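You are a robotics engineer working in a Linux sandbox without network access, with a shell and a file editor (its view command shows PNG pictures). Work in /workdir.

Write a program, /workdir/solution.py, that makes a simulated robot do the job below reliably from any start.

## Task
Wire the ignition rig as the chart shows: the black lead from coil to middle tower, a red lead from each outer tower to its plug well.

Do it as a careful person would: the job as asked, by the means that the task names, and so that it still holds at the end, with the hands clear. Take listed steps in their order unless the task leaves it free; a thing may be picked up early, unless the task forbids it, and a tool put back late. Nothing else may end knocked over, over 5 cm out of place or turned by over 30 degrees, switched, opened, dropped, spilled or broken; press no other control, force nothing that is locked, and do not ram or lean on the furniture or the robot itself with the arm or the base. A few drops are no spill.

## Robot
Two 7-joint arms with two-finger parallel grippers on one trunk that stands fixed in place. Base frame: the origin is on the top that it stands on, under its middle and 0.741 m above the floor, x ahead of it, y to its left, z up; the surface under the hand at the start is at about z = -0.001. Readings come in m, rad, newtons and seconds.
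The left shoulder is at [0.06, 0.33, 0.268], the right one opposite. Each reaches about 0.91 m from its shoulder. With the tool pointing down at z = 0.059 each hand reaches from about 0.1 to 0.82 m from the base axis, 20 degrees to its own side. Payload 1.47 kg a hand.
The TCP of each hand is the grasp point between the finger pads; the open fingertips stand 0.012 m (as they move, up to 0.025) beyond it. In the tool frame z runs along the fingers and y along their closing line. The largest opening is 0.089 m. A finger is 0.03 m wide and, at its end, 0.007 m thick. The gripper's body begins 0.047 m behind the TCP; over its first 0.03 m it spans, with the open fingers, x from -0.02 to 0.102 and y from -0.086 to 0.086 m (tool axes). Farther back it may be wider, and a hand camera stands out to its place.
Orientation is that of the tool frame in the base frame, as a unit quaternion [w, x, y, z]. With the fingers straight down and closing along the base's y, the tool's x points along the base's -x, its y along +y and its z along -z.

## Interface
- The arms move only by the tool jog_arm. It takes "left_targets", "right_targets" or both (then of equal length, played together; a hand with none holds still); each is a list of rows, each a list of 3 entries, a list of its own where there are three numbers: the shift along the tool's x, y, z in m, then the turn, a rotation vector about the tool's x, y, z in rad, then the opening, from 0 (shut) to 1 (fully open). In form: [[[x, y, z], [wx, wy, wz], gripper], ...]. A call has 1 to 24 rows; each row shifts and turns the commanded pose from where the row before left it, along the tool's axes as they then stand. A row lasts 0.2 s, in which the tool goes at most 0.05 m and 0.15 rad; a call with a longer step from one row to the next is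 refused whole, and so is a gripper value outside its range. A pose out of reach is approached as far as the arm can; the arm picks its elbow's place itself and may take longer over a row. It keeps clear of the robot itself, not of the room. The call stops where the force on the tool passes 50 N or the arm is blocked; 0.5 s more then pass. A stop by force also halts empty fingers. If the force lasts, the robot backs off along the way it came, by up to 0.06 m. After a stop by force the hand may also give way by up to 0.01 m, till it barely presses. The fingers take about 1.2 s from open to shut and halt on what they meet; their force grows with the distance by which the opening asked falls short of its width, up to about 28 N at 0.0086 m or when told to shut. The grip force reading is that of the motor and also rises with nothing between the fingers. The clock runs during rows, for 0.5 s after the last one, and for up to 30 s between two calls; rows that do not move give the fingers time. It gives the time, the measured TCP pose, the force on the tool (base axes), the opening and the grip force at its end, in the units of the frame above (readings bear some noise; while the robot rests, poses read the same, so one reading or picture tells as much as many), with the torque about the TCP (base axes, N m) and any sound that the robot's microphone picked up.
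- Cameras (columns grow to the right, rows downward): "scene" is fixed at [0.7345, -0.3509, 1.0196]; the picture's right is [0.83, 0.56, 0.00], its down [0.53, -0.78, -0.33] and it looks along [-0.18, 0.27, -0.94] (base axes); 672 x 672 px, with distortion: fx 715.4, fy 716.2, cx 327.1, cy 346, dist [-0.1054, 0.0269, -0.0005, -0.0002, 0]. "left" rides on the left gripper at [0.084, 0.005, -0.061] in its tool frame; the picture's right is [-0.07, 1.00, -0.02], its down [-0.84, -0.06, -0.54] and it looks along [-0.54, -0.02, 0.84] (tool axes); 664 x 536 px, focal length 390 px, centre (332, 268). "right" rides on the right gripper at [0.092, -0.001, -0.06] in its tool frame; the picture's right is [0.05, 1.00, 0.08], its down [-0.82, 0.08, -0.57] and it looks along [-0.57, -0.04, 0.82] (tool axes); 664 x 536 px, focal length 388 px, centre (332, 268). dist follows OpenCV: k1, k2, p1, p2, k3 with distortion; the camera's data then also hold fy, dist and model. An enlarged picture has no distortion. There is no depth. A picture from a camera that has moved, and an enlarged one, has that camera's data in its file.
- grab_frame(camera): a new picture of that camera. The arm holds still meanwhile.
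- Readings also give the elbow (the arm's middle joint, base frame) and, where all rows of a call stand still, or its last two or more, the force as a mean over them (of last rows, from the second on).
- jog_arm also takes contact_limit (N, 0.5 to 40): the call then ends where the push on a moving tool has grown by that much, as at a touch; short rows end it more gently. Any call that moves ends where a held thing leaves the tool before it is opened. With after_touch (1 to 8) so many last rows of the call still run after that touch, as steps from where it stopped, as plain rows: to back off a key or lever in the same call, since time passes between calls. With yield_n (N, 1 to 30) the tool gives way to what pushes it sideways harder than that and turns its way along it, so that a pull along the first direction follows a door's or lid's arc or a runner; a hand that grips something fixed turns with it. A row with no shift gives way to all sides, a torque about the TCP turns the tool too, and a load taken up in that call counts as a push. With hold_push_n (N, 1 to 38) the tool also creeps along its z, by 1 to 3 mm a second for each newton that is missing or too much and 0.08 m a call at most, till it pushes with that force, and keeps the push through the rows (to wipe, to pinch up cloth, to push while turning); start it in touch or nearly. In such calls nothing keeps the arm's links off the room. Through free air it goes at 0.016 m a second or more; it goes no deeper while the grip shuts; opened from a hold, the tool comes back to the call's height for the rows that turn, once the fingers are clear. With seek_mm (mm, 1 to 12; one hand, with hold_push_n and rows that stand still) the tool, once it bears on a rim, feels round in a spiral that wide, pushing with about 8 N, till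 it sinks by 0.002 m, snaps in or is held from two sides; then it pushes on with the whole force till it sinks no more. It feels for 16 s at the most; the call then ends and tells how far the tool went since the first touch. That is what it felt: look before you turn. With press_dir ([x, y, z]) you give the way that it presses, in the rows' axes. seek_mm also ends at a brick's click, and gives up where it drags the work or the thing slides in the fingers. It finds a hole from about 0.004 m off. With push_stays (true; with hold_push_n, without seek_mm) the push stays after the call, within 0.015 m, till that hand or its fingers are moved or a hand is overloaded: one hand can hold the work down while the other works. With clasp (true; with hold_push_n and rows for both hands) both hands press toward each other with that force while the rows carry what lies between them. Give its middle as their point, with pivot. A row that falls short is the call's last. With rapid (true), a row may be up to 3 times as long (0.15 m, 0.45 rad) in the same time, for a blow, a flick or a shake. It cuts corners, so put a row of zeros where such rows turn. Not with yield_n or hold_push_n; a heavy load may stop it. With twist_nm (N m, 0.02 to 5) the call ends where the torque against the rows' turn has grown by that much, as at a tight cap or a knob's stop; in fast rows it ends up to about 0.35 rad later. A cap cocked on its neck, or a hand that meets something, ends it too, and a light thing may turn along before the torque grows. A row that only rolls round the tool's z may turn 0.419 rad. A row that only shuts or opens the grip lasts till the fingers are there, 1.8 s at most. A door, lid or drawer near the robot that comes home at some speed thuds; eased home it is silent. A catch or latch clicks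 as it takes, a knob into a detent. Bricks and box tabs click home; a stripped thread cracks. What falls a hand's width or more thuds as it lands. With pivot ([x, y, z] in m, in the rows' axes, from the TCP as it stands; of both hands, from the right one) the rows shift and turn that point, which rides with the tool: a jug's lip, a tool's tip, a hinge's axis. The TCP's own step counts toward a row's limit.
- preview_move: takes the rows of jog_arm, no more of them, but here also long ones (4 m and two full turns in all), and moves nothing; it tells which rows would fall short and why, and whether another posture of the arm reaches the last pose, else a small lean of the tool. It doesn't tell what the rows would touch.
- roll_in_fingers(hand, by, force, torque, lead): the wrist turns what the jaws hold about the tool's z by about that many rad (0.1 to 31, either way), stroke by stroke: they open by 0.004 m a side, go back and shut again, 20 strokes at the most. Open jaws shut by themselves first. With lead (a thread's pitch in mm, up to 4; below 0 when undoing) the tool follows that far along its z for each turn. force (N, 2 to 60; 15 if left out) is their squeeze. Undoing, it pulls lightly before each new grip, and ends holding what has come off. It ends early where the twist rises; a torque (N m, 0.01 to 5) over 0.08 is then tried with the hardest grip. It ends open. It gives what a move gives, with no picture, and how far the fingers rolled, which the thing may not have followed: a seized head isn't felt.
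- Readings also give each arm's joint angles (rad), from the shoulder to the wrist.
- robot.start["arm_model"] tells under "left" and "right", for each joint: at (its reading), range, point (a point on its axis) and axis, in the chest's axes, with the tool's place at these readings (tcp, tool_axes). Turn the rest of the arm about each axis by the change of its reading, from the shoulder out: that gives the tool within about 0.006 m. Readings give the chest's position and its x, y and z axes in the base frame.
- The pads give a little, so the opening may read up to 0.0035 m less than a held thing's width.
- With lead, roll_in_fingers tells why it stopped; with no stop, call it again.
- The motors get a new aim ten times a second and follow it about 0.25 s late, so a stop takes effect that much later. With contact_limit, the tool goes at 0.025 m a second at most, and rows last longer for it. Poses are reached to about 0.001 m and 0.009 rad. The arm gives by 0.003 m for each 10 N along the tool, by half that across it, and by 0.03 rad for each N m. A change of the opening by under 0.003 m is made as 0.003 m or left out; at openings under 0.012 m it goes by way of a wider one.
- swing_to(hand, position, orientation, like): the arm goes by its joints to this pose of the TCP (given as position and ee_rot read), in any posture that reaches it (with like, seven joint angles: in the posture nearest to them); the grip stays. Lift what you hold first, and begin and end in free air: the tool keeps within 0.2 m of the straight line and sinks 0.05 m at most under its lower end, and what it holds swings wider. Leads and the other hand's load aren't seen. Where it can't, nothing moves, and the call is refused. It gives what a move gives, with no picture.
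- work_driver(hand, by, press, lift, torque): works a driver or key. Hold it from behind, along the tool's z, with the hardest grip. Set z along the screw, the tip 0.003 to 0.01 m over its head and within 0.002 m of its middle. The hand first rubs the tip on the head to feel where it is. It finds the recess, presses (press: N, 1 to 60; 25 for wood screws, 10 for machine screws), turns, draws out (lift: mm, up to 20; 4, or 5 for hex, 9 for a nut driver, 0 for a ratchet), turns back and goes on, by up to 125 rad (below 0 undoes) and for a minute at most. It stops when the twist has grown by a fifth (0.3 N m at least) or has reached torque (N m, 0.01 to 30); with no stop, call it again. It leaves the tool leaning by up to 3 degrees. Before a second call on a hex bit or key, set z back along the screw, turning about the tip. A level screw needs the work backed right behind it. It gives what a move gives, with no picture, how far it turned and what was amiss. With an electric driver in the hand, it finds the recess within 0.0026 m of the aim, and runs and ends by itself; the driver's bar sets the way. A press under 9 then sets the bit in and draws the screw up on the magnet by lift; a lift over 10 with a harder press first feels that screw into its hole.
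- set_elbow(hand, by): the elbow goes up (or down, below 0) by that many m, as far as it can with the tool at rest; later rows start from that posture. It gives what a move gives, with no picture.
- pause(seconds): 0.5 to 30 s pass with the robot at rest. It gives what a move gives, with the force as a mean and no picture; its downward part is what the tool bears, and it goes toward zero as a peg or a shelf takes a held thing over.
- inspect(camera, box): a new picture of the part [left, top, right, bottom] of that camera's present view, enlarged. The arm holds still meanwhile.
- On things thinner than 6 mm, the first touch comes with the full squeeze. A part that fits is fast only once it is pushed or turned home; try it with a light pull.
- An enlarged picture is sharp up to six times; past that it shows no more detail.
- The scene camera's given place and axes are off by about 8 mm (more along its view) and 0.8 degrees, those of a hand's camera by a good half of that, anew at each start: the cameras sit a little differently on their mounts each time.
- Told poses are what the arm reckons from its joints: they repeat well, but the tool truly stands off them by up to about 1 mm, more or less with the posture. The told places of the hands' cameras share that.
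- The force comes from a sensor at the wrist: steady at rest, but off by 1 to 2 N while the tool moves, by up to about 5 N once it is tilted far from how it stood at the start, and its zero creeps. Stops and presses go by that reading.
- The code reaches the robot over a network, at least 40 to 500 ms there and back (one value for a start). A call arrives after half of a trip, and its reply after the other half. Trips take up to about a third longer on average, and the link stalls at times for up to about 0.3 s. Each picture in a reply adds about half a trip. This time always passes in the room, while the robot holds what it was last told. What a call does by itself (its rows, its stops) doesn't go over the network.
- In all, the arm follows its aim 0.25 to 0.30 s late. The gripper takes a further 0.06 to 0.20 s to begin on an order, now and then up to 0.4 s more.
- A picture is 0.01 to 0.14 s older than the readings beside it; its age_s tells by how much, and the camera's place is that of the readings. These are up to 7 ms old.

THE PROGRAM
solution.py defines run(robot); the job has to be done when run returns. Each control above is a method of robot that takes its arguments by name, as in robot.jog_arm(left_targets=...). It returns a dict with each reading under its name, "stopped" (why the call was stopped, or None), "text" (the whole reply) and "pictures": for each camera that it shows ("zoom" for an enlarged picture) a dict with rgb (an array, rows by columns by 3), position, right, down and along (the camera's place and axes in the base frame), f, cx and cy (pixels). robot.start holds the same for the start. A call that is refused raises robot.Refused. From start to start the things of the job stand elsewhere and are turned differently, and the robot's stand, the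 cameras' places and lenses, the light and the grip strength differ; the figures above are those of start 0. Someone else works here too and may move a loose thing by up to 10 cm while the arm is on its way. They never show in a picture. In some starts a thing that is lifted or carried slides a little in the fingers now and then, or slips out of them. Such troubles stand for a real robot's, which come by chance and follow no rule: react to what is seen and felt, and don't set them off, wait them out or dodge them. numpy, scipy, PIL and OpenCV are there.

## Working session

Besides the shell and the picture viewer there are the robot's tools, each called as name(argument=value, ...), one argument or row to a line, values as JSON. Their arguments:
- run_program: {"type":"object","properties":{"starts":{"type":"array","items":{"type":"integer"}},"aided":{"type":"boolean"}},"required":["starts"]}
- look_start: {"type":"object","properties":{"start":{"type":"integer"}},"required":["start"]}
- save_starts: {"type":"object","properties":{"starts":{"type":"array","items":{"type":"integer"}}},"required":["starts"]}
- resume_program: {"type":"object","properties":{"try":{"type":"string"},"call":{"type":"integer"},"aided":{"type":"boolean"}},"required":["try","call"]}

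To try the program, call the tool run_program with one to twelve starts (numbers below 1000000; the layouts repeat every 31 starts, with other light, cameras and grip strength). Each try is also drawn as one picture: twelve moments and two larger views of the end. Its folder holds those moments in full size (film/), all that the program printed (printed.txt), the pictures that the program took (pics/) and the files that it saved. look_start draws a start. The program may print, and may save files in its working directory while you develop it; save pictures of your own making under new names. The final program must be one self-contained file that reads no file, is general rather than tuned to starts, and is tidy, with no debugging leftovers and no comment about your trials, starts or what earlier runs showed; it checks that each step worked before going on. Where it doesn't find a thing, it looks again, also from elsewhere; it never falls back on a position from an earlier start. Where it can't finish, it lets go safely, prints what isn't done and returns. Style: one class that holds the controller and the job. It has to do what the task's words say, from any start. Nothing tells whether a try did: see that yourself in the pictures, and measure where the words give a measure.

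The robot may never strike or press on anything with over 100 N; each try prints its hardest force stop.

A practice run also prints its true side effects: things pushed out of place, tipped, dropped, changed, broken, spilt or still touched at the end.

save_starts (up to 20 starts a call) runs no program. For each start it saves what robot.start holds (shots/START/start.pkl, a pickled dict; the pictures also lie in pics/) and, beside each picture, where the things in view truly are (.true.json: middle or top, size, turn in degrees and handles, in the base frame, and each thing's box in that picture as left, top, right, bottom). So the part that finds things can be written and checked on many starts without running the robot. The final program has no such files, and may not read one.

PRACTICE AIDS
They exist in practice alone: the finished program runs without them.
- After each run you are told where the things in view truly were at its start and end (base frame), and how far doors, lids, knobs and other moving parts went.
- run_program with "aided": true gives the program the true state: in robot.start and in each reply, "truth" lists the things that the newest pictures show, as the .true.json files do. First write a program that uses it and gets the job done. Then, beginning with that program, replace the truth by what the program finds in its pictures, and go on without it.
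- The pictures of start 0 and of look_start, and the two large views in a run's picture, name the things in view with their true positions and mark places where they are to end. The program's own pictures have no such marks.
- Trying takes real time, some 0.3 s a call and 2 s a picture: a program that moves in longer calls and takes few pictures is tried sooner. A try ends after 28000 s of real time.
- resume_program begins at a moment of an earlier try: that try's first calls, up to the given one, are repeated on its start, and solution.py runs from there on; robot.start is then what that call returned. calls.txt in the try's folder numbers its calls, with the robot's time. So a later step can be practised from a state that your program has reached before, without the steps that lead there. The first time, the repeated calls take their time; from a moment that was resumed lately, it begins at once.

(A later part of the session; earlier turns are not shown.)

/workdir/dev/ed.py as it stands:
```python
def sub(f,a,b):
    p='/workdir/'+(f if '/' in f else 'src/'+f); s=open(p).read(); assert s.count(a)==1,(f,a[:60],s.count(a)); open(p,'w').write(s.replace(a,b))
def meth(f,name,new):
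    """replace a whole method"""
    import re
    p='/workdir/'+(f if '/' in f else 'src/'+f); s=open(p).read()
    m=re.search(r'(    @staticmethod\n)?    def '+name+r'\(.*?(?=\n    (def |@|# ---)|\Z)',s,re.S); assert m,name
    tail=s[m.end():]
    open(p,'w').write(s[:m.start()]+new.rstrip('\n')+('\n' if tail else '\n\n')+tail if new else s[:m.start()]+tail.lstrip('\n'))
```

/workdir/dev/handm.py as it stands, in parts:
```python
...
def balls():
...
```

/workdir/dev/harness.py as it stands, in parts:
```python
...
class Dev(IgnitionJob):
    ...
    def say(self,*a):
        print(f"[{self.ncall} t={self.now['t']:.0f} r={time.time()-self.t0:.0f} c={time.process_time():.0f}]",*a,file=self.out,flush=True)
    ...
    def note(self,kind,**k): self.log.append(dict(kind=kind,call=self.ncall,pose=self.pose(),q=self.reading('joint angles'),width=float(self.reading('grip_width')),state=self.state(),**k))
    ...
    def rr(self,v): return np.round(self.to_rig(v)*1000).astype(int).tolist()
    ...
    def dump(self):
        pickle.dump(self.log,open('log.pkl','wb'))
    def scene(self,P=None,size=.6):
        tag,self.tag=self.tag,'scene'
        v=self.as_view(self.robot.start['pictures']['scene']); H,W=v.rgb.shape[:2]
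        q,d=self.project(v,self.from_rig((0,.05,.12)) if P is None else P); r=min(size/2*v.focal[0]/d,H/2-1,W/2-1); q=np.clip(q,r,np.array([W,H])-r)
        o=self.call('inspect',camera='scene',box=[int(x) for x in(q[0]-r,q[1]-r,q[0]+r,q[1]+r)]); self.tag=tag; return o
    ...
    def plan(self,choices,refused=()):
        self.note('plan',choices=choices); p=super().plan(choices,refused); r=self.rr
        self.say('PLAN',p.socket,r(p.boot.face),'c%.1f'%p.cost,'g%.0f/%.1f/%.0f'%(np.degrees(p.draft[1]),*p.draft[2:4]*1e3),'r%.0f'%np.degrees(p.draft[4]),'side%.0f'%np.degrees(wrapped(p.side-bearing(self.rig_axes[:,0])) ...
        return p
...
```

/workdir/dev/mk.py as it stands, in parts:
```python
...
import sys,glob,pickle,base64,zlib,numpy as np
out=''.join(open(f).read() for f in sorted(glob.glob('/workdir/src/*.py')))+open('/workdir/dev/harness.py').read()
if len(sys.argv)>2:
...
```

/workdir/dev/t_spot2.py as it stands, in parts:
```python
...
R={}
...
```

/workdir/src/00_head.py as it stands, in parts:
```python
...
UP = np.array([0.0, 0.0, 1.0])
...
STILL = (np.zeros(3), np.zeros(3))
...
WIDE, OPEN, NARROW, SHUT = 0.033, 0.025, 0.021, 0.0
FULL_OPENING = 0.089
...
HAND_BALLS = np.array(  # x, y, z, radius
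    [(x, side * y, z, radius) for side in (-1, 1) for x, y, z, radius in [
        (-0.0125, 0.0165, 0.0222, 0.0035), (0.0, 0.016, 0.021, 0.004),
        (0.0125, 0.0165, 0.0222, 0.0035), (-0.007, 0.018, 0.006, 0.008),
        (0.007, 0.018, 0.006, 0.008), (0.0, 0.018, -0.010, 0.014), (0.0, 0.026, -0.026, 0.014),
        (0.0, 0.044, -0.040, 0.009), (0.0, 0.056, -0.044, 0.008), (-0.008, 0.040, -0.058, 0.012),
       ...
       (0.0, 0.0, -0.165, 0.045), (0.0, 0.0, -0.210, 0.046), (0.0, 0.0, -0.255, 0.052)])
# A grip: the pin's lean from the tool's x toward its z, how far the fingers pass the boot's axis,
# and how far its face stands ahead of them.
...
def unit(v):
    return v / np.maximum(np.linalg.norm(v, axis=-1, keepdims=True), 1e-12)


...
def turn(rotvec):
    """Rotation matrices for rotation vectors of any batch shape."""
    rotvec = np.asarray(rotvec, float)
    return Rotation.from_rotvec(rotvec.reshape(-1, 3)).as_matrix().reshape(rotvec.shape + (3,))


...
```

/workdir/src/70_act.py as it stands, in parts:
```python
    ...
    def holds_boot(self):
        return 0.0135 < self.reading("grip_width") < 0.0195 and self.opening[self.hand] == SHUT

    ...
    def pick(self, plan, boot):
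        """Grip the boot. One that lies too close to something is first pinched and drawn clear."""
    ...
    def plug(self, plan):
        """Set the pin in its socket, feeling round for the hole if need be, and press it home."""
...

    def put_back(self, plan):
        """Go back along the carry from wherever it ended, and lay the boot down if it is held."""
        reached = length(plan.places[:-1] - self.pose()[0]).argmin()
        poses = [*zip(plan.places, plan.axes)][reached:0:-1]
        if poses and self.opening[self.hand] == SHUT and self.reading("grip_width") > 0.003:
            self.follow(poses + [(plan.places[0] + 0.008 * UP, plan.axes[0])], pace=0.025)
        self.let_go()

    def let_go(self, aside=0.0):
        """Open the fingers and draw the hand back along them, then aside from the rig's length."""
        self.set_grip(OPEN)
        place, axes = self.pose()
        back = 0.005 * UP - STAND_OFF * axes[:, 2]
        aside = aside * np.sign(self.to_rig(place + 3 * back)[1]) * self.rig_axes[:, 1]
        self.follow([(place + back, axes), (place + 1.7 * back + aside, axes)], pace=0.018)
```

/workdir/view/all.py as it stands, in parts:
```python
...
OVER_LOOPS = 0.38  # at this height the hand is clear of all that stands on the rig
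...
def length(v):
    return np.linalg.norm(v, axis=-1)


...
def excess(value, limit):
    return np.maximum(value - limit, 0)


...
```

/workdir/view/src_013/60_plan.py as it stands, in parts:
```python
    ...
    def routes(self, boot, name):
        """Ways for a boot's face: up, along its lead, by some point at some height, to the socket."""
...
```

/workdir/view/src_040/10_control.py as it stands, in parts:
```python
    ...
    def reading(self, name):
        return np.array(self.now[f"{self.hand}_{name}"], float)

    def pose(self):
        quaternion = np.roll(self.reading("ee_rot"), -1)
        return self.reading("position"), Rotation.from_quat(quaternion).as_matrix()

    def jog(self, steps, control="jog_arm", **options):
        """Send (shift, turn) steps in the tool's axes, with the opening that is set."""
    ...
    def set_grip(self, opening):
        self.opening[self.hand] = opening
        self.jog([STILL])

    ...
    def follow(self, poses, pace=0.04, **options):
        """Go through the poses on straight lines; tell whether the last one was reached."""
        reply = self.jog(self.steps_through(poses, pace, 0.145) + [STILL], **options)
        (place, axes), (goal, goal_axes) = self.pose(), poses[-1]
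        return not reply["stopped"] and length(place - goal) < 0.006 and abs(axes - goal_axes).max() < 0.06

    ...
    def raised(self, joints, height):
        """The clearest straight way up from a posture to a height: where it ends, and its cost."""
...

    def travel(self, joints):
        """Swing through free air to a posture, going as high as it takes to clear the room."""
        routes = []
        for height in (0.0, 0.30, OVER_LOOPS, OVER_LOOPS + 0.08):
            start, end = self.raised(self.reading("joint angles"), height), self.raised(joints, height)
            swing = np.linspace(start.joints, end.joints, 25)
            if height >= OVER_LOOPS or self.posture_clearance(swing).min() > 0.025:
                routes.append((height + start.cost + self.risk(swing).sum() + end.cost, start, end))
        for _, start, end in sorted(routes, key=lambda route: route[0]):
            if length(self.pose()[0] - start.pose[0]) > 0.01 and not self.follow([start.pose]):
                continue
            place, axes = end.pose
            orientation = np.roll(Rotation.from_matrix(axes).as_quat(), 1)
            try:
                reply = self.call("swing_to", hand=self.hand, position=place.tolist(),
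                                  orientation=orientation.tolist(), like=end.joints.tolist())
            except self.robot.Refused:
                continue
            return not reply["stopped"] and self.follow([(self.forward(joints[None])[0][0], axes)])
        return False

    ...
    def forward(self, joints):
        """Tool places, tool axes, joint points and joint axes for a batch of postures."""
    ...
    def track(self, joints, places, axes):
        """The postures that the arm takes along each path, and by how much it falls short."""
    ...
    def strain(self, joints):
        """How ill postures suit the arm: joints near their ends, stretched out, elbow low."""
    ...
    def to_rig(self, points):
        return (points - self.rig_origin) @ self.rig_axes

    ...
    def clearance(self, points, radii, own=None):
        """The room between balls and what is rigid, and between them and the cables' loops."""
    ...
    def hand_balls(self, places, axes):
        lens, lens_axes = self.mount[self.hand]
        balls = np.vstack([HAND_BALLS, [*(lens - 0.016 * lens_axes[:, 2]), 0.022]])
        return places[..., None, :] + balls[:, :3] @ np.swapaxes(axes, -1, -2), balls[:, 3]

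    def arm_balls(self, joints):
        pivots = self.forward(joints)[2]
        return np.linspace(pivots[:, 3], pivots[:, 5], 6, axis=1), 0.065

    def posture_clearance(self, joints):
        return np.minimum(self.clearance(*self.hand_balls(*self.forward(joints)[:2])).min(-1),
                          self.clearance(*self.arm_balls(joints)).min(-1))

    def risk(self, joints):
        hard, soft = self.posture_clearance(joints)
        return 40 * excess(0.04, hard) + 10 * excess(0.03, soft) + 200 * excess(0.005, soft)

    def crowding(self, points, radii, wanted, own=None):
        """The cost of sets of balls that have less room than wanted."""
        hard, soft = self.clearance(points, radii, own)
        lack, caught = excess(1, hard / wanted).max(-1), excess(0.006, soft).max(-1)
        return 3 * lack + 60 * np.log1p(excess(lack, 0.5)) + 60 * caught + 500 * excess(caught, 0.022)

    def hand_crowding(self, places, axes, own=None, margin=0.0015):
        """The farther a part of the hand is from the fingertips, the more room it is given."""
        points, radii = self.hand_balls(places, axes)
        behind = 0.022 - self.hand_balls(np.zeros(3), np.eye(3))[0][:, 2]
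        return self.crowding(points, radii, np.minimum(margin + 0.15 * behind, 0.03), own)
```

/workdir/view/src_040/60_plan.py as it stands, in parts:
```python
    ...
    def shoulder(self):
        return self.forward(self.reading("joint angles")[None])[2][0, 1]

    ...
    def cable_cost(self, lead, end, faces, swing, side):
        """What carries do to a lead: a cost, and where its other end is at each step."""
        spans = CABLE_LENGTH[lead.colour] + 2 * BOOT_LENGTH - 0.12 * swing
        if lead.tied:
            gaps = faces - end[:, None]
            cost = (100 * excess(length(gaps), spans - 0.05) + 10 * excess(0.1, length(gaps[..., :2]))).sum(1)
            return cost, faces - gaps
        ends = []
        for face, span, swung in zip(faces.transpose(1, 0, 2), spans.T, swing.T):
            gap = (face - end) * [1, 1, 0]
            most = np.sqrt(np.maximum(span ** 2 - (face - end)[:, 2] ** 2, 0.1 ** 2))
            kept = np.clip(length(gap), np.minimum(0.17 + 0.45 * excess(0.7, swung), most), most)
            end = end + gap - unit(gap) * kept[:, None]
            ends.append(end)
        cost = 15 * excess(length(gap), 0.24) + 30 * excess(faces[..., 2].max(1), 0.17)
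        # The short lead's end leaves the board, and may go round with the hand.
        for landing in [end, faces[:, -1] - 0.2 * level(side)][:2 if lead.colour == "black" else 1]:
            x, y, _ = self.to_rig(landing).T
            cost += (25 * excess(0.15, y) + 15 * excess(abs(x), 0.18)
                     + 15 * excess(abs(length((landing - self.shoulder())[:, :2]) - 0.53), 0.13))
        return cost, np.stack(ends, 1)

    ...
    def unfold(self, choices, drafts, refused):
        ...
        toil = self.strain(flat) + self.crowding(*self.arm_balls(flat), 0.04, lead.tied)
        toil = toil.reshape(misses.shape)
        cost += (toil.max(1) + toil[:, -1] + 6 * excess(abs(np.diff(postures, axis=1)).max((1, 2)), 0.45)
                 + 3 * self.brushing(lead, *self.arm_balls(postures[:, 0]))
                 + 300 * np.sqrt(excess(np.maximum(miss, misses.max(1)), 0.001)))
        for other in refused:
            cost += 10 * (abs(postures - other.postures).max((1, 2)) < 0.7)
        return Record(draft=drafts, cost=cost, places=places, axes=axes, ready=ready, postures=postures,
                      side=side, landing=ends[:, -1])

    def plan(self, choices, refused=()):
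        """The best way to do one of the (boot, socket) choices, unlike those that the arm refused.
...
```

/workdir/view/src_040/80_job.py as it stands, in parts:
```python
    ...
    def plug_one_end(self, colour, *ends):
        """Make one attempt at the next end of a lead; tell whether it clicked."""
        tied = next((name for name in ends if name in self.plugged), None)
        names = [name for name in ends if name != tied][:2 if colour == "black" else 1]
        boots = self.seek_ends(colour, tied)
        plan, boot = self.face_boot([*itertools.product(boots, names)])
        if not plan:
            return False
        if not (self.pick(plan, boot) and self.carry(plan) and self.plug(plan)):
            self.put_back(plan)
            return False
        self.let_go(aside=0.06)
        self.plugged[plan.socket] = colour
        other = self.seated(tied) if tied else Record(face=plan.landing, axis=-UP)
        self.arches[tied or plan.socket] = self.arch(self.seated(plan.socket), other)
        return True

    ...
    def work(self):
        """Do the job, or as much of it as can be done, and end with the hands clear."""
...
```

```bash
cd /workdir/dev && python - <<'EOF'
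from ed import *
sub('10_control.py','''    def travel(self, joints):
''','''    def strays(self, swing):
        """Whether the tool would stray so far in this swing that the arm may take a way of its own."""
        places = self.forward(swing)[0]
        line = np.linspace(places[0], places[-1], len(swing))
        return length(places - line).max() > 0.13 or places[:, 2].min() < line[:, 2].min() - 0.03

    def travel(self, joints):
''')
sub('10_control.py','''            if height >= OVER_LOOPS or self.posture_clearance(swing).min() > 0.025:
                routes.append((height + start.cost + self.risk(swing).sum() + end.cost, start, end))
''','''            doubt = self.strays(swing) and height <= OVER_LOOPS
            if height >= OVER_LOOPS or not doubt and self.posture_clearance(swing).min() > 0.025:
                routes.append((height + doubt + start.cost + self.risk(swing).sum() + end.cost, start, end))
''')
sub('60_plan.py','0.17 + 0.45 * excess(0.7, swung)','0.17 + excess(0.6, swung)')
sub('60_plan.py','''            x, y, _ = self.to_rig(landing).T
            cost += (25 * excess(0.15, y) + 15 * excess(abs(x), 0.18)
                     + 15 * excess(abs(length((landing - self.shoulder())[:, :2]) - 0.53), 0.13))
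''','''            (x, y, _), reach = self.to_rig(landing).T, length((landing - self.shoulder())[:, :2])
            cost += (25 * excess(0.15, y) + 15 * excess(abs(x), 0.18)
                     + 15 * excess(abs(reach - 0.53), 0.13) + 100 * excess(reach, 0.75))
''')
EOF
(OMP_NUM_THREADS=1 python t_330.py 0 2 > /tmp/a.txt &  OMP_NUM_THREADS=1 python t_330.py 2 4 > /tmp/b.txt; wait); cat /tmp/a.txt /tmp/b.txt; cat tplan2.py | head -30; cat t_snag.py | head -30
```

```text
[-0.168  0.15 ] 1 c9.7 side76 lean57 land [0.172 0.126] way [-0.168  0.129  0.103] [0.501 0.431] [-0.129  0.103  0.112] [0.664 0.934]
[-0.168  0.15 ] 1 c9.8 side77 lean56 land [0.168 0.135] way [-0.105  0.21   0.103] [0.54  0.584] [-0.125  0.174  0.11 ] [0.817 1.   ]
[0.336 0.151] 1 c14.3 side61 lean60 land [-0.203  0.202] way [0.249 0.262 0.143] [0.568 0.579] [0.002 0.079 0.132] [1.   0.72]
[-0.168  0.15 ] 1 c9.9 side76 lean56 land [0.169 0.134] way [-0.133  0.18   0.103] [0.605 0.581] [-0.153  0.154  0.103] [0.681 0.987]
[-0.168  0.15 ] 1 c9.7 side74 lean56 land [0.169 0.134] way [-0.091  0.175  0.103] [0.614 0.599] [-0.151  0.106  0.155] [1. 1.]
[0.336 0.151] 1 c12.9 side58 lean26 land [-0.202  0.201] way [0.291 0.172 0.145] [0.4   0.144] [0.024 0.09  0.16 ] [0.742 0.876]
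[-0.168  0.15 ] 1 c10.4 side74 lean56 land [0.172 0.126] way [-0.171  0.142  0.103] [0.51 0.12] [-0.081  0.101  0.134] [0.814 0.596]
[-0.168  0.15 ] 1 c9.8 side75 lean56 land [0.173 0.123] way [-0.084  0.171  0.103] [0.5   0.138] [-0.117  0.092  0.104] [0.817 0.803]
[0.336 0.151] 1 c13.5 side62 lean59 land [-0.2    0.203] way [0.265 0.19  0.159] [0.544 0.512] [-0.011  0.071  0.159] [0.622 0.563]
[-0.168  0.15 ] 1 c10.1 side74 lean56 land [0.171 0.128] way [-0.076  0.188  0.134] [0.586 0.477] [-0.137  0.081  0.149] [0.932 1.   ]
[-0.168  0.15 ] 1 c9.9 side77 lean58 land [0.168 0.135] way [-0.106  0.222  0.152] [0.296 0.53 ] [-0.139  0.156  0.122] [0.726 1.   ]
[0.336 0.151] 1 c13.5 side61 lean57 land [-0.197  0.203] way [0.313 0.156 0.148] [0.268 0.403] [0.025 0.084 0.154] [0.862 0.68 ]
from tboots import *
W=dict(A='1',B='3',C='4',D='2',middle='coil',coil='middle')
for r in sys.argv[1:]:
    L,SS=surveys(r); C=pickle.load(open(f'/workdir/runs/{r}/boots.pkl','rb')); o1=[]; LL=log_of(r)
    for ls in SS:
        js,vs=zip(*[tinted(r,L,l) for l in ls[:4]]); j=js[-1]; j.views=list(vs); P=list(j.plugged)
        if len(P)%2:
            B=C[ls[0]['call']]
            for b in B: b.crook=np.inf; b.urgency=0
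            b=j.free_ends(B,j.plugged[P[-1]],P[-1])[0][0]
            old=[l['plan'] for l in LL if l.get('kind')=='plug' and 0<l['call']-ls[-1]['call']<20]
            br=lambda p:float((j.take_cost(b,p.places[:1],p.axes[:1])-j.pose_cost(p.places[:1],p.axes[:1]))[0]+3*j.brushing(b,*j.arm_balls(p.postures[:1]))[0])
            if old and br(old[0])<1: continue
            p=j.plan([(b,W[P[-1]])])
            print(r,ls[0]['call'],P[-1],(j.to_rig(b.face)*1e3).round(),(b.axis@j.rig_axes).round(1),'old brush',old and round(br(old[0]),1),'new c%.1f brush %.1f'%(p.cost,br(p)),'g%.0f/%.1f/%.0f'%(np.degrees(p.draft[1]),*p.draft[2:4]*1e3),'r%.0f'%np.degrees(p.draft[4]),'side%.0f'%np.degrees(wrapped(p.side-bearing(j.rig_axes[:,0]))),flush=True)
from t_sweep import *
import time
def mid(j,p):
    t,P,R=dense(p); pts,rad=j.hand_balls(P,R); soft=j.loop_distance(pts,.2,p.boot.tied)-rad
    back=j.hand_balls(np.zeros(3),np.eye(3))[0][:,2]<-.035
    m=(t>=2)&(t<=16)
    return '%3.0f/%3.0f'%(soft[m].min()*1e3,soft[m][:,back].min()*1e3)
def desc(j,p): return '%s c%4.1f snag%4.1f room %s side%4.0f lean%2.0f roll%4.0f'%(j.to_rig(p.boot.face).round(2),p.cost,j.snagging(p.boot,p.places[None,2:-3],p.axes[None,2:-3])[0],mid(j,p),np.degrees(wrapped(p.side-bearing(j.rig_axes[:,0]))),np.degrees(p.draft[1]),np.degrees(p.draft[4]))
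if __name__=='__main__':
  for r in sys.argv[1:]:
    L=pickle.load(open(f'/workdir/runs/{r}/log.pkl','rb'))
    for l in L:
        if l.get('kind')=='plan': last=l
        if l.get('kind')=='pick' and l['plan'].boot.colour=='red':
            j=job_for(r,last); p=l['plan']; t=time.process_time(); q=j.plan(last['choices'])
            print(r[9:],p.socket,'OLD',desc(j,p),'NEW',desc(j,q),'%.0fs'%(time.process_time()-t),flush=True)
```

```bash
cd /workdir/dev && python - <<'EOF'
from ed import *
sub('10_control.py','''        return places[..., None, :] + balls[:, :3]''','''        balls[:, 1] += np.sign(balls[:, 1]) * ON_FINGERS * excess(self.opening[self.hand], WIDE) / 2
        return places[..., None, :] + balls[:, :3]''')
sub('00_head.py','''# A grip: the pin''','''ON_FINGERS = np.r_[HAND_BALLS[:, 2] > -0.05, False]  # of these and of the camera's ball
# A grip: the pin''')
sub('60_plan.py','side=side, landing=ends[:, -1])','side=side, ends=ends)')
sub('80_job.py','face=plan.landing','face=plan.ends[-1]')
meth('70_act.py','put_back','''    def put_back(self, plan):
        """After a failed carry, lay the boot down where it was taken; or get clear of it if it slipped."""
        reached = length(plan.places[:-1] - self.pose()[0]).argmin()
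        poses = [*zip(plan.places, plan.axes)][reached:0:-1] + [(plan.places[0] + 0.008 * UP, plan.axes[0])]
        if self.reading("grip_width") > 0.003 and (not reached or self.follow(poses, pace=0.025)):
            self.let_go()
        else:
            self.work_free(plan.boot, plan.ends[reached])

    def way_back(self, lead, end, distance, askew):
        """The clearest short way back along the fingers that turns them toward the lead's other end."""
        (place, axes), count, shares = self.pose(), 400, np.linspace(0, 1, 7)[1:, None]
        spins, drifts = self.random.uniform(-1, 1, (2, count, 1, 3)) * shares
        turned = turn(spins * [0.3, 0.3, 1.2]) @ axes
        places = place + 0.03 * drifts - distance * np.cumsum(turned[..., 2], axis=1) / len(shares)
        postures, misses = self.track(np.tile(self.reading("joint angles"), (count, 1)), places, turned)
        sideways = (unit(end - places[:, -1]) * turned[:, -1, :, 1]).sum(1)
        cost = (8 * abs(sideways - askew) + 4 * abs(turned[:, -1, 2, 1]) + 300 * misses.max(1)
                + self.strain(postures[:, -1]) + self.hand_crowding(places, turned, lead.tied, 0.015).mean(1)
                + self.crowding(*self.arm_balls(postures[:, -1]), 0.04, lead.tied))
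        return [*zip(places[cost.argmin()], turned[cost.argmin()])]

    def venture(self, poses):
        """Go slowly through the poses and tell that nothing held the hand back; else return."""
        start = self.pose()
        self.follow(poses, pace=0.01, contact_limit=4)
        held_back = self.now["stopped"]
        if held_back:
            self.follow([start], pace=0.015)
        return not held_back

    def open_wide(self):
        """Open the fingers as far as there is room for them."""
        for self.opening[self.hand] in np.linspace(FULL_OPENING, OPEN, 9):
            if self.clearance(*self.hand_balls(*self.pose()))[0, ON_FINGERS].min() > 0.005:
                break
        self.jog([STILL])

    def work_free(self, lead, end):
        """Leave a lead that has slipped. Its cable may lie behind the pads, where a finger could hook it."""
        for askew in (0, 0.5, -0.5, 0):
            for distance in (0, 0.05, 0.07):
                self.open_wide()
                if not self.venture(self.way_back(lead, end, distance, askew)):
                    break
            else:
                if self.venture([self.raised(self.reading("joint angles"), OVER_LOOPS).pose]):
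                    break
        self.set_grip(OPEN)
''')
sub('80_job.py','''        if not (self.pick(plan, boot) and self.carry(plan) and self.plug(plan)):
            self.put_back(plan)
            return False
''','''        if not self.pick(plan, boot):
            self.let_go()
            return False
        if not (self.carry(plan) and self.plug(plan)):
            self.put_back(plan)
            return False
''')
sub('dev/harness.py','r(p.landing)','r(p.ends[-1])')
open('harness.py','a').write('''    def venture(self,poses):
        F=self.reading('contact_force'); R=self.pose()[1]; ok=super().venture(poses); p,Q=self.pose()
        self.vent.append('%s%.0f/%.0f%s'%('' if ok else 'HELD ',np.degrees(length(Rotation.from_matrix(R.T@Q).as_rotvec())),self.opening[self.hand]*1e3,' short' if length(p-poses[-1][0])>.01 else '')); return ok
    def work_free(self,lead,end):
        self.vent=[]; self.note('free',lead=lead,end=end); p,R=self.pose(); self.scene(p,.45); super().work_free(lead,end); o=self.scene(self.pose()[0]-.15*UP,.8)
        self.say('FREED',lead.colour,lead.tied,self.rr(p),'askew %.1f'%(unit(end-p)@R[:,1]),*self.vent,self.rr(self.pose()[0]),self.reading('contact_force'),*['HIGH %s %s'%(x['name'],self.rr(np.array(x['centre']))) for x in o.get('truth') or [] if 'boot' in x['name'] and x['centre'][2]>.17])
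''')
EOF
cat > run_slips.py <<'EOF'
class Slips(Dev):
    """practice only: lets go of the boot once in most carries"""
    def carry(self,plan):
        if not hasattr(self,'done'): self.done=set(); self.dice=np.random.default_rng(int(abs(self.rig_origin[0])*1e6))
        key=len(self.plugged)
        if key in self.done or self.dice.random()>.6: self.done.add(key); return super().carry(plan)
        self.done.add(key); poses=[*zip(plan.places,plan.axes)]; k=self.dice.integers(4,len(poses))
        if self.follow(poses[1:k],pace=.025):
            self.set_grip(.02); self.set_grip(SHUT)
        self.say('SLIP at',k,plan.socket,self.reading('grip_width'))
        if self.holds_boot(): return self.follow(poses[k-1:-1],pace=.025) and self.holds_boot()
        return False
def run(robot):
    j=Slips(robot)
    try: j.work()
    finally: j.dump()
EOF
python mk.py run_slips.py; cat say.sh odd.sh
```

```text
#!/bin/bash
# say.sh run [width]
sed -e 's/stopped in row \([0-9]*\) ([a-z]* hand): /r\1 /' -e 's/the force on the tool changed by as much as was asked[^|]*/touch /' -e 's/it sank and bears again[^|]*/sank /' -e 's/; the commanded[^|]*/ /' -e 's/ r=[0-9]* c=[0-9]*//' -e 's/jog_arm STOP //' -e 's/| heard None//' -e "s/'//g" -e 's/, /,/g' /workdir/runs/$1/say.txt | cut -c1-${2:-200}
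#!/bin/bash
# odd.sh RUNNO [width] [extra pattern]
for d in /workdir/runs/$1_start*; do r=$(basename $d); echo "== $r $(tail -1 $d/calls.txt) $(cut -c1-40 $d/printed.txt | tail -1)"; /workdir/dev/say.sh $r ${2:-130} | grep -E "touch|FAILED|left the tool|MOVED|CAME|blocked|force|press False${3:+|$3}" | head -${4:-14}; done
```

run_program(
  starts=[326,330,333,302],
  aided=true,
)

```text
start 326: the program ran to its end; ended at 1165 s after 688 calls; force stops 0; side effects: none; picture: runs/052_start326/film.png
truly, at the start (base frame, m): coil lead middle [0.541, -0.186, 0.01]; black lead boot middle [0.382, -0.192, 0.014], turned 94.0 degrees; black lead boot middle [0.701, -0.179, 0.014], turned -91.0 degrees; red plug lead middle [0.456, -0.162, 0.01]; red lead boot middle [0.216, -0.172, 0.014], turned -93.0 degrees; red lead boot middle [0.695, -0.152, 0.014], turned -97.0 degrees; red plug lead middle [0.624, -0.128, 0.01]; red lead boot middle [0.384, -0.138, 0.014], turned -111.0 degrees; red lead boot middle [0.864, -0.118, 0.014], turned 108.0 degrees; red plug lead middle [0.453, -0.108, 0.01]; red lead boot middle [0.213, -0.118, 0.014], turned -93.0 degrees; red lead boot middle [0.693, -0.098, 0.014], turned -97.0 degrees; red plug lead middle [0.622, -0.074, 0.01]; red lead boot middle [0.382, -0.084, 0.014], turned -111.0 degrees; red lead boot middle [0.862, -0.065, 0.014], turned 108.0 degrees; ignition rig middle [0.545, -0.282, 0.061], turned 2.0 degrees
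truly, at the end (base frame, m): coil lead middle [0.684, -0.275, 0.215]; black lead boot middle [0.63, -0.279, 0.129], turned 69.0 degrees; black lead boot middle [0.741, -0.273, 0.123], turned 2.0 degrees; red plug lead middle [0.634, -0.258, 0.201]; red lead boot middle [0.653, -0.253, 0.119], turned -56.0 degrees; red lead boot middle [0.536, -0.282, 0.081], turned -9.0 degrees; red plug lead middle [0.528, -0.299, 0.217]; red lead boot middle [0.655, -0.302, 0.119], turned 64.0 degrees; red lead boot middle [0.416, -0.287, 0.081], turned 106.0 degrees; red plug lead middle [0.475, -0.295, 0.215]; red lead boot middle [0.356, -0.29, 0.081], turned -92.0 degrees; red lead boot middle [0.607, -0.303, 0.119], turned 172.0 degrees; red plug lead middle [0.534, -0.277, 0.228]; red lead boot middle [0.475, -0.285, 0.081], turned -89.0 degrees; red lead boot middle [0.606, -0.256, 0.119], turned 66.0 degrees; ignition chart middle [0.543, 0.276, 0.13], turned 2.0 degrees
Wired: coil to middle, D to 2, 1 to A, B to 3, C to 4

start 330: the program ran to its end; ended at 1324 s after 675 calls; force stops 0; side effects: none; picture: runs/052_start330/film.png
truly, at the start (base frame, m): coil lead middle [0.574, 0.212, 0.011]; black lead boot middle [0.734, 0.213, 0.015], turned -87.0 degrees; black lead boot middle [0.414, 0.21, 0.015], turned 87.0 degrees; red plug lead middle [0.659, 0.185, 0.011]; red lead boot middle [0.899, 0.187, 0.015], turned 84.0 degrees; red lead boot middle [0.419, 0.183, 0.015], turned 79.0 degrees; red plug lead middle [0.49, 0.157, 0.011]; red lead boot middle [0.73, 0.159, 0.015], turned 71.0 degrees; red lead boot middle [0.25, 0.155, 0.015], turned -73.0 degrees; red plug lead middle [0.66, 0.131, 0.011]; red lead boot middle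 [0.9, 0.133, 0.015], turned 84.0 degrees; red lead boot middle [0.42, 0.129, 0.015], turned 79.0 degrees; red plug lead middle [0.49, 0.103, 0.011]; red lead boot middle [0.73, 0.105, 0.015], turned 71.0 degrees; red lead boot middle [0.25, 0.101, 0.015], turned -72.0 degrees; ignition rig middle [0.573, 0.308, 0.063], turned -180.0 degrees
truly, at the end (base frame, m): coil lead middle [0.435, 0.306, 0.217]; black lead boot middle [0.379, 0.305, 0.125], turned 23.0 degrees; black lead boot middle [0.489, 0.307, 0.131], turned 87.0 degrees; red plug lead middle [0.502, 0.315, 0.187]; red lead boot middle [0.583, 0.307, 0.083], turned -118.0 degrees; red lead boot middle [0.465, 0.283, 0.121], turned -126.0 degrees; red plug lead middle [0.641, 0.323, 0.216]; red lead boot middle [0.764, 0.309, 0.083], turned 84.0 degrees; red lead boot middle [0.513, 0.331, 0.121], turned -3.0 degrees; red plug lead middle [0.603, 0.305, 0.227]; red lead boot middle [0.644, 0.308, 0.083], turned 129.0 degrees; red lead boot middle [0.514, 0.283, 0.121], turned -129.0 degrees; red plug lead middle [0.587, 0.328, 0.219]; red lead boot middle [0.465, 0.331, 0.121], turned -76.0 degrees; red lead boot middle [0.704, 0.309, 0.083], turned 17.0 degrees
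Wired: coil to middle, D to 2, 1 to A, B to 3, C to 4

start 333: the program ran to its end; ended at 1569 s after 777 calls; force stops 0; side effects: none; picture: runs/052_start333/film.png
truly, at the start (base frame, m): coil lead middle [0.551, 0.127, 0.012]; black lead boot middle [0.709, 0.108, 0.016], turned -94.0 degrees; black lead boot middle [0.392, 0.145, 0.016], turned 80.0 degrees; red plug lead middle [0.632, 0.09, 0.011]; red lead boot middle [0.87, 0.061, 0.016], turned 77.0 degrees; red lead boot middle [0.393, 0.118, 0.016], turned 72.0 degrees; red plug lead middle [0.46, 0.083, 0.011]; red lead boot middle [0.698, 0.054, 0.016], turned 64.0 degrees; red lead boot middle [0.221, 0.111, 0.016], turned -80.0 degrees; red plug lead middle [0.625, 0.036, 0.011]; red lead boot middle [0.864, 0.008, 0.016], turned 77.0 degrees; red lead boot middle [0.387, 0.064, 0.016], turned 72.0 degrees; red plug lead middle [0.453, 0.029, 0.011]; red lead boot middle [0.692, 0.001, 0.016], turned 64.0 degrees; red lead boot middle [0.215, 0.057, 0.016], turned -80.0 degrees; ignition chart middle [0.518, -0.332, 0.131], turned 173.0 degrees
truly, at the end (base frame, m): coil lead middle [0.422, 0.226, 0.215]; black lead boot middle [0.369, 0.244, 0.125], turned -141.0 degrees; black lead boot middle [0.478, 0.232, 0.132], turned -116.0 degrees; red plug lead middle [0.63, 0.225, 0.217]; red lead boot middle [0.751, 0.199, 0.083], turned 57.0 degrees; red lead boot middle [0.505, 0.252, 0.121], turned 15.0 degrees; red plug lead middle [0.583, 0.235, 0.218]; red lead boot middle [0.457, 0.258, 0.121], turned -126.0 degrees; red lead boot middle [0.691, 0.206, 0.083], turned 66.0 degrees; red plug lead middle [0.466, 0.224, 0.192]; red lead boot middle [0.572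, 0.22, 0.083], turned -33.0 degrees; red lead boot middle [0.452, 0.211, 0.121], turned -131.0 degrees; red plug lead middle [0.578, 0.207, 0.227]; red lead boot middle [0.632, 0.213, 0.083], turned 17.0 degrees; red lead boot middle [0.499, 0.205, 0.121], turned -44.0 degrees; ignition chart middle [0.518, -0.332, 0.131], turned 173.0 degrees
Wired: coil to middle, D to 2, 1 to A, B to 3, C to 4

start 302: the program ran to its end; ended at 1048 s after 616 calls; force stops 0; side effects: none; picture: runs/052_start302/film.png
truly, at the start (base frame, m): coil lead middle [0.551, 0.127, 0.012]; black lead boot middle [0.709, 0.107, 0.016], turned -94.0 degrees; black lead boot middle [0.392, 0.145, 0.016], turned 80.0 degrees; red plug lead middle [0.632, 0.089, 0.011]; red lead boot middle [0.87, 0.061, 0.016], turned 77.0 degrees; red lead boot middle [0.393, 0.118, 0.016], turned 72.0 degrees; red plug lead middle [0.46, 0.083, 0.011]; red lead boot middle [0.698, 0.054, 0.016], turned 64.0 degrees; red lead boot middle [0.221, 0.111, 0.016], turned -80.0 degrees; red plug lead middle [0.625, 0.036, 0.011]; red lead boot middle [0.864, 0.007, 0.016], turned 77.0 degrees; red lead boot middle [0.387, 0.064, 0.016], turned 72.0 degrees; red plug lead middle [0.453, 0.029, 0.011]; red lead boot middle [0.692, 0.001, 0.016], turned 64.0 degrees; red lead boot middle [0.215, 0.057, 0.016], turned -80.0 degrees; ignition chart middle [0.518, -0.333, 0.131], turned 173.0 degrees
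truly, at the end (base frame, m): coil lead middle [0.424, 0.233, 0.217]; black lead boot middle [0.368, 0.245, 0.126], turned -65.0 degrees; black lead boot middle [0.478, 0.231, 0.131], turned -27.0 degrees; red plug lead middle [0.529, 0.209, 0.229]; red lead boot middle [0.572, 0.22, 0.083], turned 101.0 degrees; red lead boot middle [0.451, 0.21, 0.121], turned -113.0 degrees; red plug lead middle [0.63, 0.227, 0.217]; red lead boot middle [0.751, 0.199, 0.083], turned 57.0 degrees; red lead boot middle [0.505, 0.252, 0.121], turned 51.0 degrees; red plug lead middle [0.581, 0.211, 0.229]; red lead boot middle [0.632, 0.213, 0.083], turned 121.0 degrees; red lead boot middle [0.498, 0.205, 0.121], turned -146.0 degrees; red plug lead middle [0.582, 0.234, 0.219]; red lead boot middle [0.457, 0.258, 0.121], turned -127.0 degrees; red lead boot middle [0.691, 0.206, 0.083], turned 40.0 degrees; ignition chart middle [0.518, -0.333, 0.131], turned 173.0 degrees
Wired: coil to middle, D to 2, 1 to A, B to 3, C to 4
```

```bash
cd /workdir/dev; ./odd.sh 052 190 "SLIP|FREED" 60 | grep -v "CARRY FAILED"
```

```text
== 052_start302 616 1047.7 s jog_arm Wired: coil to middle, D to 2, 1 to A, B
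[50 t=80] r5 the held thing left the tool  F [-0.2  0.3 -0.3] at [-138,97,73]
[60 t=104] FREED black None [-138,97,73] askew -0.2 16/89 11/89 16/89 0/89 [-120,14,374] [ 0.5  0.  -0.2]
[91 t=155] press False [-0.2,0.7,-18.9] 14.5 0.5,0.1,14.6:2,-2,9 0.9,0.1,14.8:-0,-0,0
[128 t=213] SLIP at 12 middle 0.0067
[139 t=238] FREED black coil [197,214,148] askew 0.5 35/89 13/89 15/89 0/89 [253,202,373] [ 0.   0.2 -0.3]
[165 t=281] press False [-0.4,-0.6,-19.1] 14.4 -0.7,-0.3,14.5:-0,3,7 -0.7,-0.1,13.8:-1,0,0
[171 t=288] press False [1.0,0.6,-18.7] 14.7 0.3,0.1,15.2:-2,1,5 -0.0,0.3,14.8:-2,0,6 0.6,0.0,15.4:-1,0,0
[176 t=294] press False [-1.9,0.1,-18.6] 15.0 -1.2,-0.0,15.1:1,2,7 -0.9,0.1,14.7:-0,0,0
[181 t=299] press False [0.9,-1.2,-19.6] 16.1 1.0,-1.4,16.1:1,2,10 0.8,-1.6,16.2:-0,-0,1
[253 t=422] SLIP at 9 2 0.0
[263 t=446] FREED red D [27,130,143] askew 0.9 69/89 6/89 19/89 0/89 [72,183,372] [-0.2  0.3 -0.4]
[366 t=624] SLIP at 14 A 0.006
[432 t=751] SLIP at 7 B 0.0
[442 t=772] FREED red None [357,180,139] askew -0.3 22/89 6/89 10/89 0/89 [343,202,373] [ 0.3  0.4 -0.6]
[504 t=879] press False [0.5,-0.3,-19.0] 14.4 0.1,-0.2,14.5:0,2,6 0.1,0.1,14.0:0,-0,-0
[509 t=885] press False [2.3,-0.8,-19.2] 16.1 1.8,-1.0,16.2:0,3,8 1.8,-1.2,16.3:-0,0,1
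== 052_start326 688 1165.0 s jog_arm Wired: coil to middle, D to 2, 1 to A, B
[52 t=78] SLIP at 4 middle 0.0
[62 t=100] FREED black None [157,118,102] askew 0.5 32/89 16/89 8/89 0/89 [13,123,372] [-0.2  0.1  0.1]
[84 t=140] r3 touch  F [-0.2  0.8  1.3] at [-125,96,36]
[88 t=146] r8 touch  F [0.  0.6 0.6] at [-124,88,36]
[153 t=244] press False [0.2,0.5,-18.9] 14.2 0.2,0.7,14.4:0,-1,4 0.1,0.7,14.4:1,-0,5 -0.0,0.8,14.3:1,-1,7 -0.1,0.9,14.3:-0,-0,3
[200 t=327] SLIP at 7 D 0.0
[210 t=347] FREED red None [-55,159,180] askew -0.5 36/89 14/89 21/89 0/89 [-78,78,374] [0.4 0.1 0.3]
[241 t=412] r3 touch  F [-0.7 -0.5  2.5] at [-104,194,33]
[247 t=419] r3 touch  F [-0.1 -0.2  1.3] at [-104,195,33]
[253 t=427] r3 touch  F [ 0.4 -0.2  2.5] at [-105,200,33]
[255 t=429] PICK FAILED 0.0248
[394 t=682] SLIP at 4 1 0.0
[404 t=704] FREED red None [-142,176,93] askew 0.2 15/89 7/89 14/89 0/89 [-163,224,374] [ 0.2 -0.4  0.5]
[536 t=925] SLIP at 17 3 0.0173
[541 t=930] press False [0.9,-0.1,-18.9] 16.1 0.8,0.9,16.1:0,-2,10 0.8,1.2,16.1:-0,-0,1
[546 t=936] press False [2.4,0.4,-19.0] 14.5 0.9,0.6,14.6:-2,-1,7 1.0,0.4,14.4:0,0,-0
[586 t=1000] SLIP at 11 C 0.0
[596 t=1022] FREED red None [177,116,161] askew -0.9 66/89 10/89 12/89 0/89 [76,150,374] [-0.2 -0.5 -0.1]
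[659 t=1130] press False [0.3,0.8,-19.1] 14.5 1.0,0.5,14.5:1,-2,6 0.9,0.2,14.7:0,0,-0
== 052_start330 675 1324.1 s jog_arm Wired: coil to middle, D to 2, 1 to A, B
[52 t=96] SLIP at 9 middle 0.0
[62 t=118] FREED black None [131,103,207] askew 0.4 32/89 10/89 8/89 0/89 [108,140,373] [ 0.1  0.3 -0.2]
[179 t=351] press False [-0.2,0.3,-19.2] 14.1 0.2,0.6,14.2:2,-1,6 0.6,0.6,14.3:0,-0,-0
[220 t=427] press False [0.4,0.7,-19.5] 15.1 0.1,0.3,15.1:1,2,5 0.0,0.1,15.1:1,3,7 0.0,-0.0,15.2:-0,0,1
[226 t=436] press False [0.6,-0.3,-18.8] 15.0 0.8,-0.5,15.0:1,2,5 0.8,-0.6,15.0:0,-0,6 1.6,-0.4,15.2:-0,0,-0
[231 t=443] press False [-2.0,0.3,-19.0] 15.5 -2.1,0.0,15.5:1,2,6 -2.2,-0.2,15.6:-0,-0,1
[238 t=453] press False [1.4,-1.9,-19.1] 13.7 1.5,-1.5,14.5:1,2,5 2.0,-1.5,14.1:1,1,5 2.1,-1.2,13.7:2,2,6 2.0,-0.5,13.9:0,0,0
[244 t=462] press False [-0.4,1.6,-18.4] 14.8 -0.8,1.2,15.0:1,2,5 -0.8,1.1,14.9:0,0,6 -0.9,1.0,14.9:-0,0,1
[250 t=470] press False [-1.2,-1.2,-18.7] 15.0 -1.3,-1.2,15.1:1,2,5 -1.3,-1.3,15.1:-0,1,6 -1.2,-1.4,15.2:-0,-0,1
[256 t=479] press False [1.4,2.1,-19.2] 15.0 1.3,1.9,15.0:1,2,5 1.2,1.8,15.0:1,3,7 1.2,1.6,15.1:-0,0,1
[316 t=605] SLIP at 11 1 0.0
[326 t=626] FREED red None [-56,116,172] askew 0.8 62/89 18/89 13/89 0/89 [-54,122,373] [ 0.2 -1.   0. ]
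[490 t=954] SLIP at 7 3 0.0
[500 t=978] FREED red B [-114,114,134] askew 1.0 71/89 21/89 20/89 0/89 [-54,161,373] [ 0.1 -0.3  0.6]
[561 t=1097] SLIP at 12 C 0.0
[571 t=1124] FREED red None [270,200,175] askew -0.7 15/89 19/89 13/89 0/89 [219,261,373] [ 0.5 -0.4  0.7]
== 052_start333 777 1569.2 s jog_arm Wired: coil to middle, D to 2, 1 to A, B
[52 t=93] SLIP at 6 coil 0.0
[62 t=116] FREED black None [-76,53,176] askew -0.3 31/89 2/89 18/89 0/89 [-52,77,372] [0.  0.1 0.2]
[136 t=254] SLIP at 6 coil 0.0063
[147 t=281] FREED black middle [-63,127,160] askew 0.1 12/89 short 16/89 18/89 0/89 [-36,136,371] [0.1 0.3 0.2]
[206 t=392] SLIP at 8 D 0.0
[216 t=416] FREED red None [-232,52,179] askew -0.1 14/89 5/89 6/89 0/89 [-111,83,371] [0.6 0.2 0.1]
[276 t=535] r6 touch  F [-0.3  0.3  0.8] at [133,148,37]
[278 t=538] r2 touch  F [-0.8 -0.1  2. ] at [133,149,38]
[284 t=547] r3 touch  F [-0.2 -0.1  0.4] at [134,155,35]
[295 t=570] SLIP at 13 2 0.0063
[415 t=836] PLUG FAILED A
[443 t=902] PLUG FAILED A
[471 t=963] PLUG FAILED A
[498 t=1023] PLUG FAILED A
[564 t=1153] SLIP at 16 B 0.0161
[640 t=1295] SLIP at 8 C 0.0
[651 t=1322] FREED red None [192,135,144] askew -0.5 26/89 6/89 17/89 0/89 [105,182,370] [ 0.9 -0.1  0.2]
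[716 t=1454] SLIP at 14 4 0.0
[726 t=1478] FREED red C [-23,89,137] askew 0.4 32/89 10/89 5/89 0/89 [63,117,373] [ 0.5 -0.1  0.2]
```

```bash
cd /workdir/dev && ./say.sh 052_start333 210 | awk -F'[][ ]' '$2>=380 && $2<=545' ; echo; ./say.sh 052_start330 170 | awk -F'[][ ]' '$2>=25 && $2<=270' | grep -v "^\[2[2-5].*press"
```

```text
[388 t=775] press True [-0.4,0.5,-19.7] -0.4 11 -0.2,-0.6,14.1:1,0,4 0.3,-0.4,-0.1:-0,0,18
[388 t=775] PLUGGED 1
[403 t=795] free red 1 1  ([173,155,11],t72,0.77/0.67) TRUE [(r,[157,125,10],76),(r,[173,155,10],75)]
[403 t=795] PLAN A [182,162,7] c10.4 g35/4.7/-5 r23 side130 
[403 t=795] PLAN A [182,162,7] c10.3 g34/5.0/-5 r26 side130 
[407 t=820] confirm (moved,[0.0,-0.3,-1.3],0.74/0.84,t75) (err,[0.2,0.2,-0.9],75)
[415 t=836] gauge ([0.1,-0.1,-0.4],0deg 0.15/0.00) (err,[-0.5,-0.4,-0.3],tilt,2)
[415 t=836] PLUG FAILED A
[432 t=863] free red 1 1  ([148,123,12],t68,0.68/0.34) TRUE [(r,[147,123,11],70),(r,[-273,21,54],76),(r,[172,152,11],71)]
[432 t=863] PLAN A [158,127,8] c10.9 g29/6.9/2 r40 side130 
[432 t=863] PLAN A [158,127,8] c10.7 g32/6.7/-6 r35 side132 
[436 t=887] confirm (moved,[0.4,-0.1,-0.8],0.61/0.06,t70) (err,[-0.1,0.0,-0.0],70)
[438 t=892] shove [7.5,-11.8,0.0]
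[443 t=902] gauge ([-0.2,-0.4,-0.7],-1deg 0.33/-0.02) (err,[-1.2,-0.2,-0.5],tilt,2)
[443 t=902] PLUG FAILED A
[460 t=930] free red 1 1  ([145,122,15],t61,0.71/0.54) TRUE [(r,[144,122,14],63),(r,[-271,9,62],85),(r,[167,159,11],70)]
[460 t=930] PLAN A [155,125,9] c9.8 g39/6.2/-6 r49 side131 
[464 t=949] confirm (moved,[0.3,0.1,-1.0],0.59/0.00,t63) (err,[-0.2,0.1,-0.3],63)
[466 t=955] shove [10.5,-9.3,0.0]
[471 t=963] gauge ([-0.3,0.3,-1.6],-2deg 0.34/0.00) (err,[-1.7,0.4,-1.3],tilt,0)
[471 t=963] PLUG FAILED A
[487 t=988] free red 1 1  ([142,119,16],t59,0.71/0.56) TRUE [(r,[141,119,15],61),(r,[-273,22,63],86),(r,[164,161,11],70)]
[487 t=988] PLAN A [152,123,9] c9.8 g38/6.3/-6 r50 side130 
[491 t=1007] confirm (moved,[0.3,0.0,-0.5],0.58/0.00,t61) (err,[-0.5,0.5,-0.4],61)
[498 t=1023] gauge ([0.3,1.1,-3.2],-0deg 0.41/0.00) (err,[-0.2,1.4,-3.3],tilt,0)
[498 t=1023] PLUG FAILED A
[515 t=1052] free red 1 1  ([120,110,158],t44,0.88/0.74) TRUE [(r,[119,110,158],45)]
[515 t=1052] PLAN A [127,113,150] c9.7 g34/6.3/-6 r60 side131 
[519 t=1071] confirm (moved,[0.1,0.0,-0.1],0.82/0.84,t44) (err,[0.0,0.2,-0.4],45)
[526 t=1084] gauge ([-0.2,0.2,-0.5],-1deg 0.89/0.84) (err,[-0.2,-0.5,0.0],tilt,1)
[536 t=1100] press True [0.4,-0.4,-19.3] -0.9 9 0.6,-0.3,12.3:0,-0,1 0.8,-1.0,-0.7:-1,1,20
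[536 t=1100] PLUGGED A

[25 t=42] calib True left [573.0,307.4,6.9] -179.35 [0.1,3.0,5.9,-4.6,-2.9,4.6]
[25 t=42]   rig err [0.0,-0.6,-0.1]
[37 t=60] free black None 2  TRUE []
[37 t=60] PLAN middle [173,96,8] c5.0 g7/5.0/2 r1 side-68 [-54,98]
[40 t=74] preview True every row is in reach
[41 t=74] confirm (moved,[1.0,0.8,0.8],0.84/0.84,t90) (err,[-0.1,0.4,0.4],90)
[43 t=80] shove [0.0,-4.0,0.0]
[51 t=95] jog_arm  None | heard thud,thud F [ 0.1 -0.1  0.1] at [131,103,207]
[52 t=96] SLIP at 9 middle 0.0
[62 t=118] FREED black None [131,103,207] askew 0.4 32/89 10/89 8/89 0/89 [108,140,373] [ 0.1  0.3 -0.2]
[75 t=140] free black None 1 UNSURE ([141,91,10],t83,0.79/0.64) TRUE [(b,[-129,263,0],85),(b,[139,90,9],83)]
[87 t=164] free black None 1 UNSURE TRUE [(b,[-129,263,0],85),(b,[139,90,9],83)]
[87 t=164] PLAN middle [150,84,8] c-1.8 g60/7.8/-6 r0 side-50 [-2,146]
[92 t=184] confirm (moved,[0.6,1.2,-1.2],0.79/0.59,t90) (err,[-0.8,0.4,-0.6],83)
[94 t=189] shove [-2.2,-3.3,0.0]
[103 t=206] gauge ([-1.0,-0.4,0.9],-3deg 0.82/0.77) (err,[-0.3,-0.2,0.4],tilt,4)
[113 t=221] press True [0.5,-0.1,-18.9] -0.4 9 0.3,0.3,12.2:-1,0,1 0.0,0.3,-0.2:1,-3,19
[113 t=221] PLUGGED middle
[129 t=246] free black middle 1  ([42,222,127],t46,0.60/0.74) TRUE [(b,[42,222,127],46)]
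[129 t=246] PLAN coil [41,230,119] c1.9 g28/14.0/1 r21 side66 
[133 t=259] confirm (moved,[0.2,0.4,-0.5],0.83/0.84,t46) (err,[-0.4,0.4,-0.1],46)
[140 t=273] gauge ([1.0,-0.5,0.2],0deg 0.80/0.83) (err,[-0.3,0.1,-0.4],tilt,0)
[148 t=286] press True [-0.1,-0.1,-18.9] -0.5 7 -0.6,-0.7,12.2:-2,-0,2 -0.4,-0.6,4.2:-1,3,23
[148 t=286] PLUGGED coil
[163 t=309] free red None 8  TRUE []
[163 t=309] PLAN D [-165,204,8] c4.3 g14/6.3/4 r0 side-75 [187,159]
[167 t=325] confirm (moved,[1.3,0.3,0.6],0.90/0.84,t90) (err,[-0.0,0.0,0.4],90)
[176 t=346] gauge ([-0.2,0.1,0.4],1deg 0.88/0.84) (err,[0.6,0.3,0.1],tilt,1)
[179 t=351] press False [-0.2,0.3,-19.2] 14.1 0.2,0.6,14.2:2,-1,6 0.6,0.6,14.3:0,-0,-0
[181 t=352] gauge ([-0.4,-0.0,0.6],1deg 0.87/0.84) (err,[1.0,-0.2,0.3],tilt,1)
[190 t=367] press True [1.2,-0.5,-19.1] -1.0 8 0.9,-0.0,13.3:-1,1,4 0.6,0.2,-0.6:2,-1,19
[190 t=367] PLUGGED D
[205 t=388] free red D 1  ([-4,251,15],t38,0.79/0.70) TRUE [(r,[-5,250,15],38)]
[205 t=388] PLAN 2 [-3,258,6] c1.4 g28/14.0/4 r-49 side80 
[209 t=406] confirm (moved,[0.0,-0.1,0.4],0.82/0.84,t38) (err,[-1.3,-0.4,0.5],38)
[216 t=420] gauge ([-2.2,0.0,9.2],-4deg 0.89/0.80) (err,[1.6,0.3,1.1],tilt,3)
[222 t=429] gauge ([-1.6,-0.3,9.2],-3deg 0.89/0.80) (err,[3.4,0.1,0.4],tilt,0)
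[228 t=438] gauge ([-1.7,-0.0,8.9],-3deg 0.89/0.80) (err,[2.3,0.0,0.5],tilt,0)
[233 t=445] gauge ([-1.9,-0.1,9.0],-3deg 0.89/0.80) (err,[2.1,0.3,0.4],tilt,0)
[240 t=455] gauge ([-1.4,-0.2,9.3],-3deg 0.89/0.80) (err,[2.4,0.2,0.2],tilt,0)
[246 t=463] gauge ([-1.5,-0.1,9.1],-3deg 0.89/0.80) (err,[2.6,-0.0,0.4],tilt,0)
[252 t=472] gauge ([-2.2,0.0,9.2],-3deg 0.89/0.80) (err,[2.0,0.5,0.7],tilt,1)
[258 t=480] gauge ([-1.9,0.2,9.3],-3deg 0.89/0.80) (err,[2.2,-0.2,0.4],tilt,0)
[270 t=499] press True [3.2,-0.7,-18.9] -1.3 11 2.6,-0.8,12.9:-0,1,2 2.2,-0.5,-1.1:-0,0,20
[270 t=499] PLUGGED 2
```

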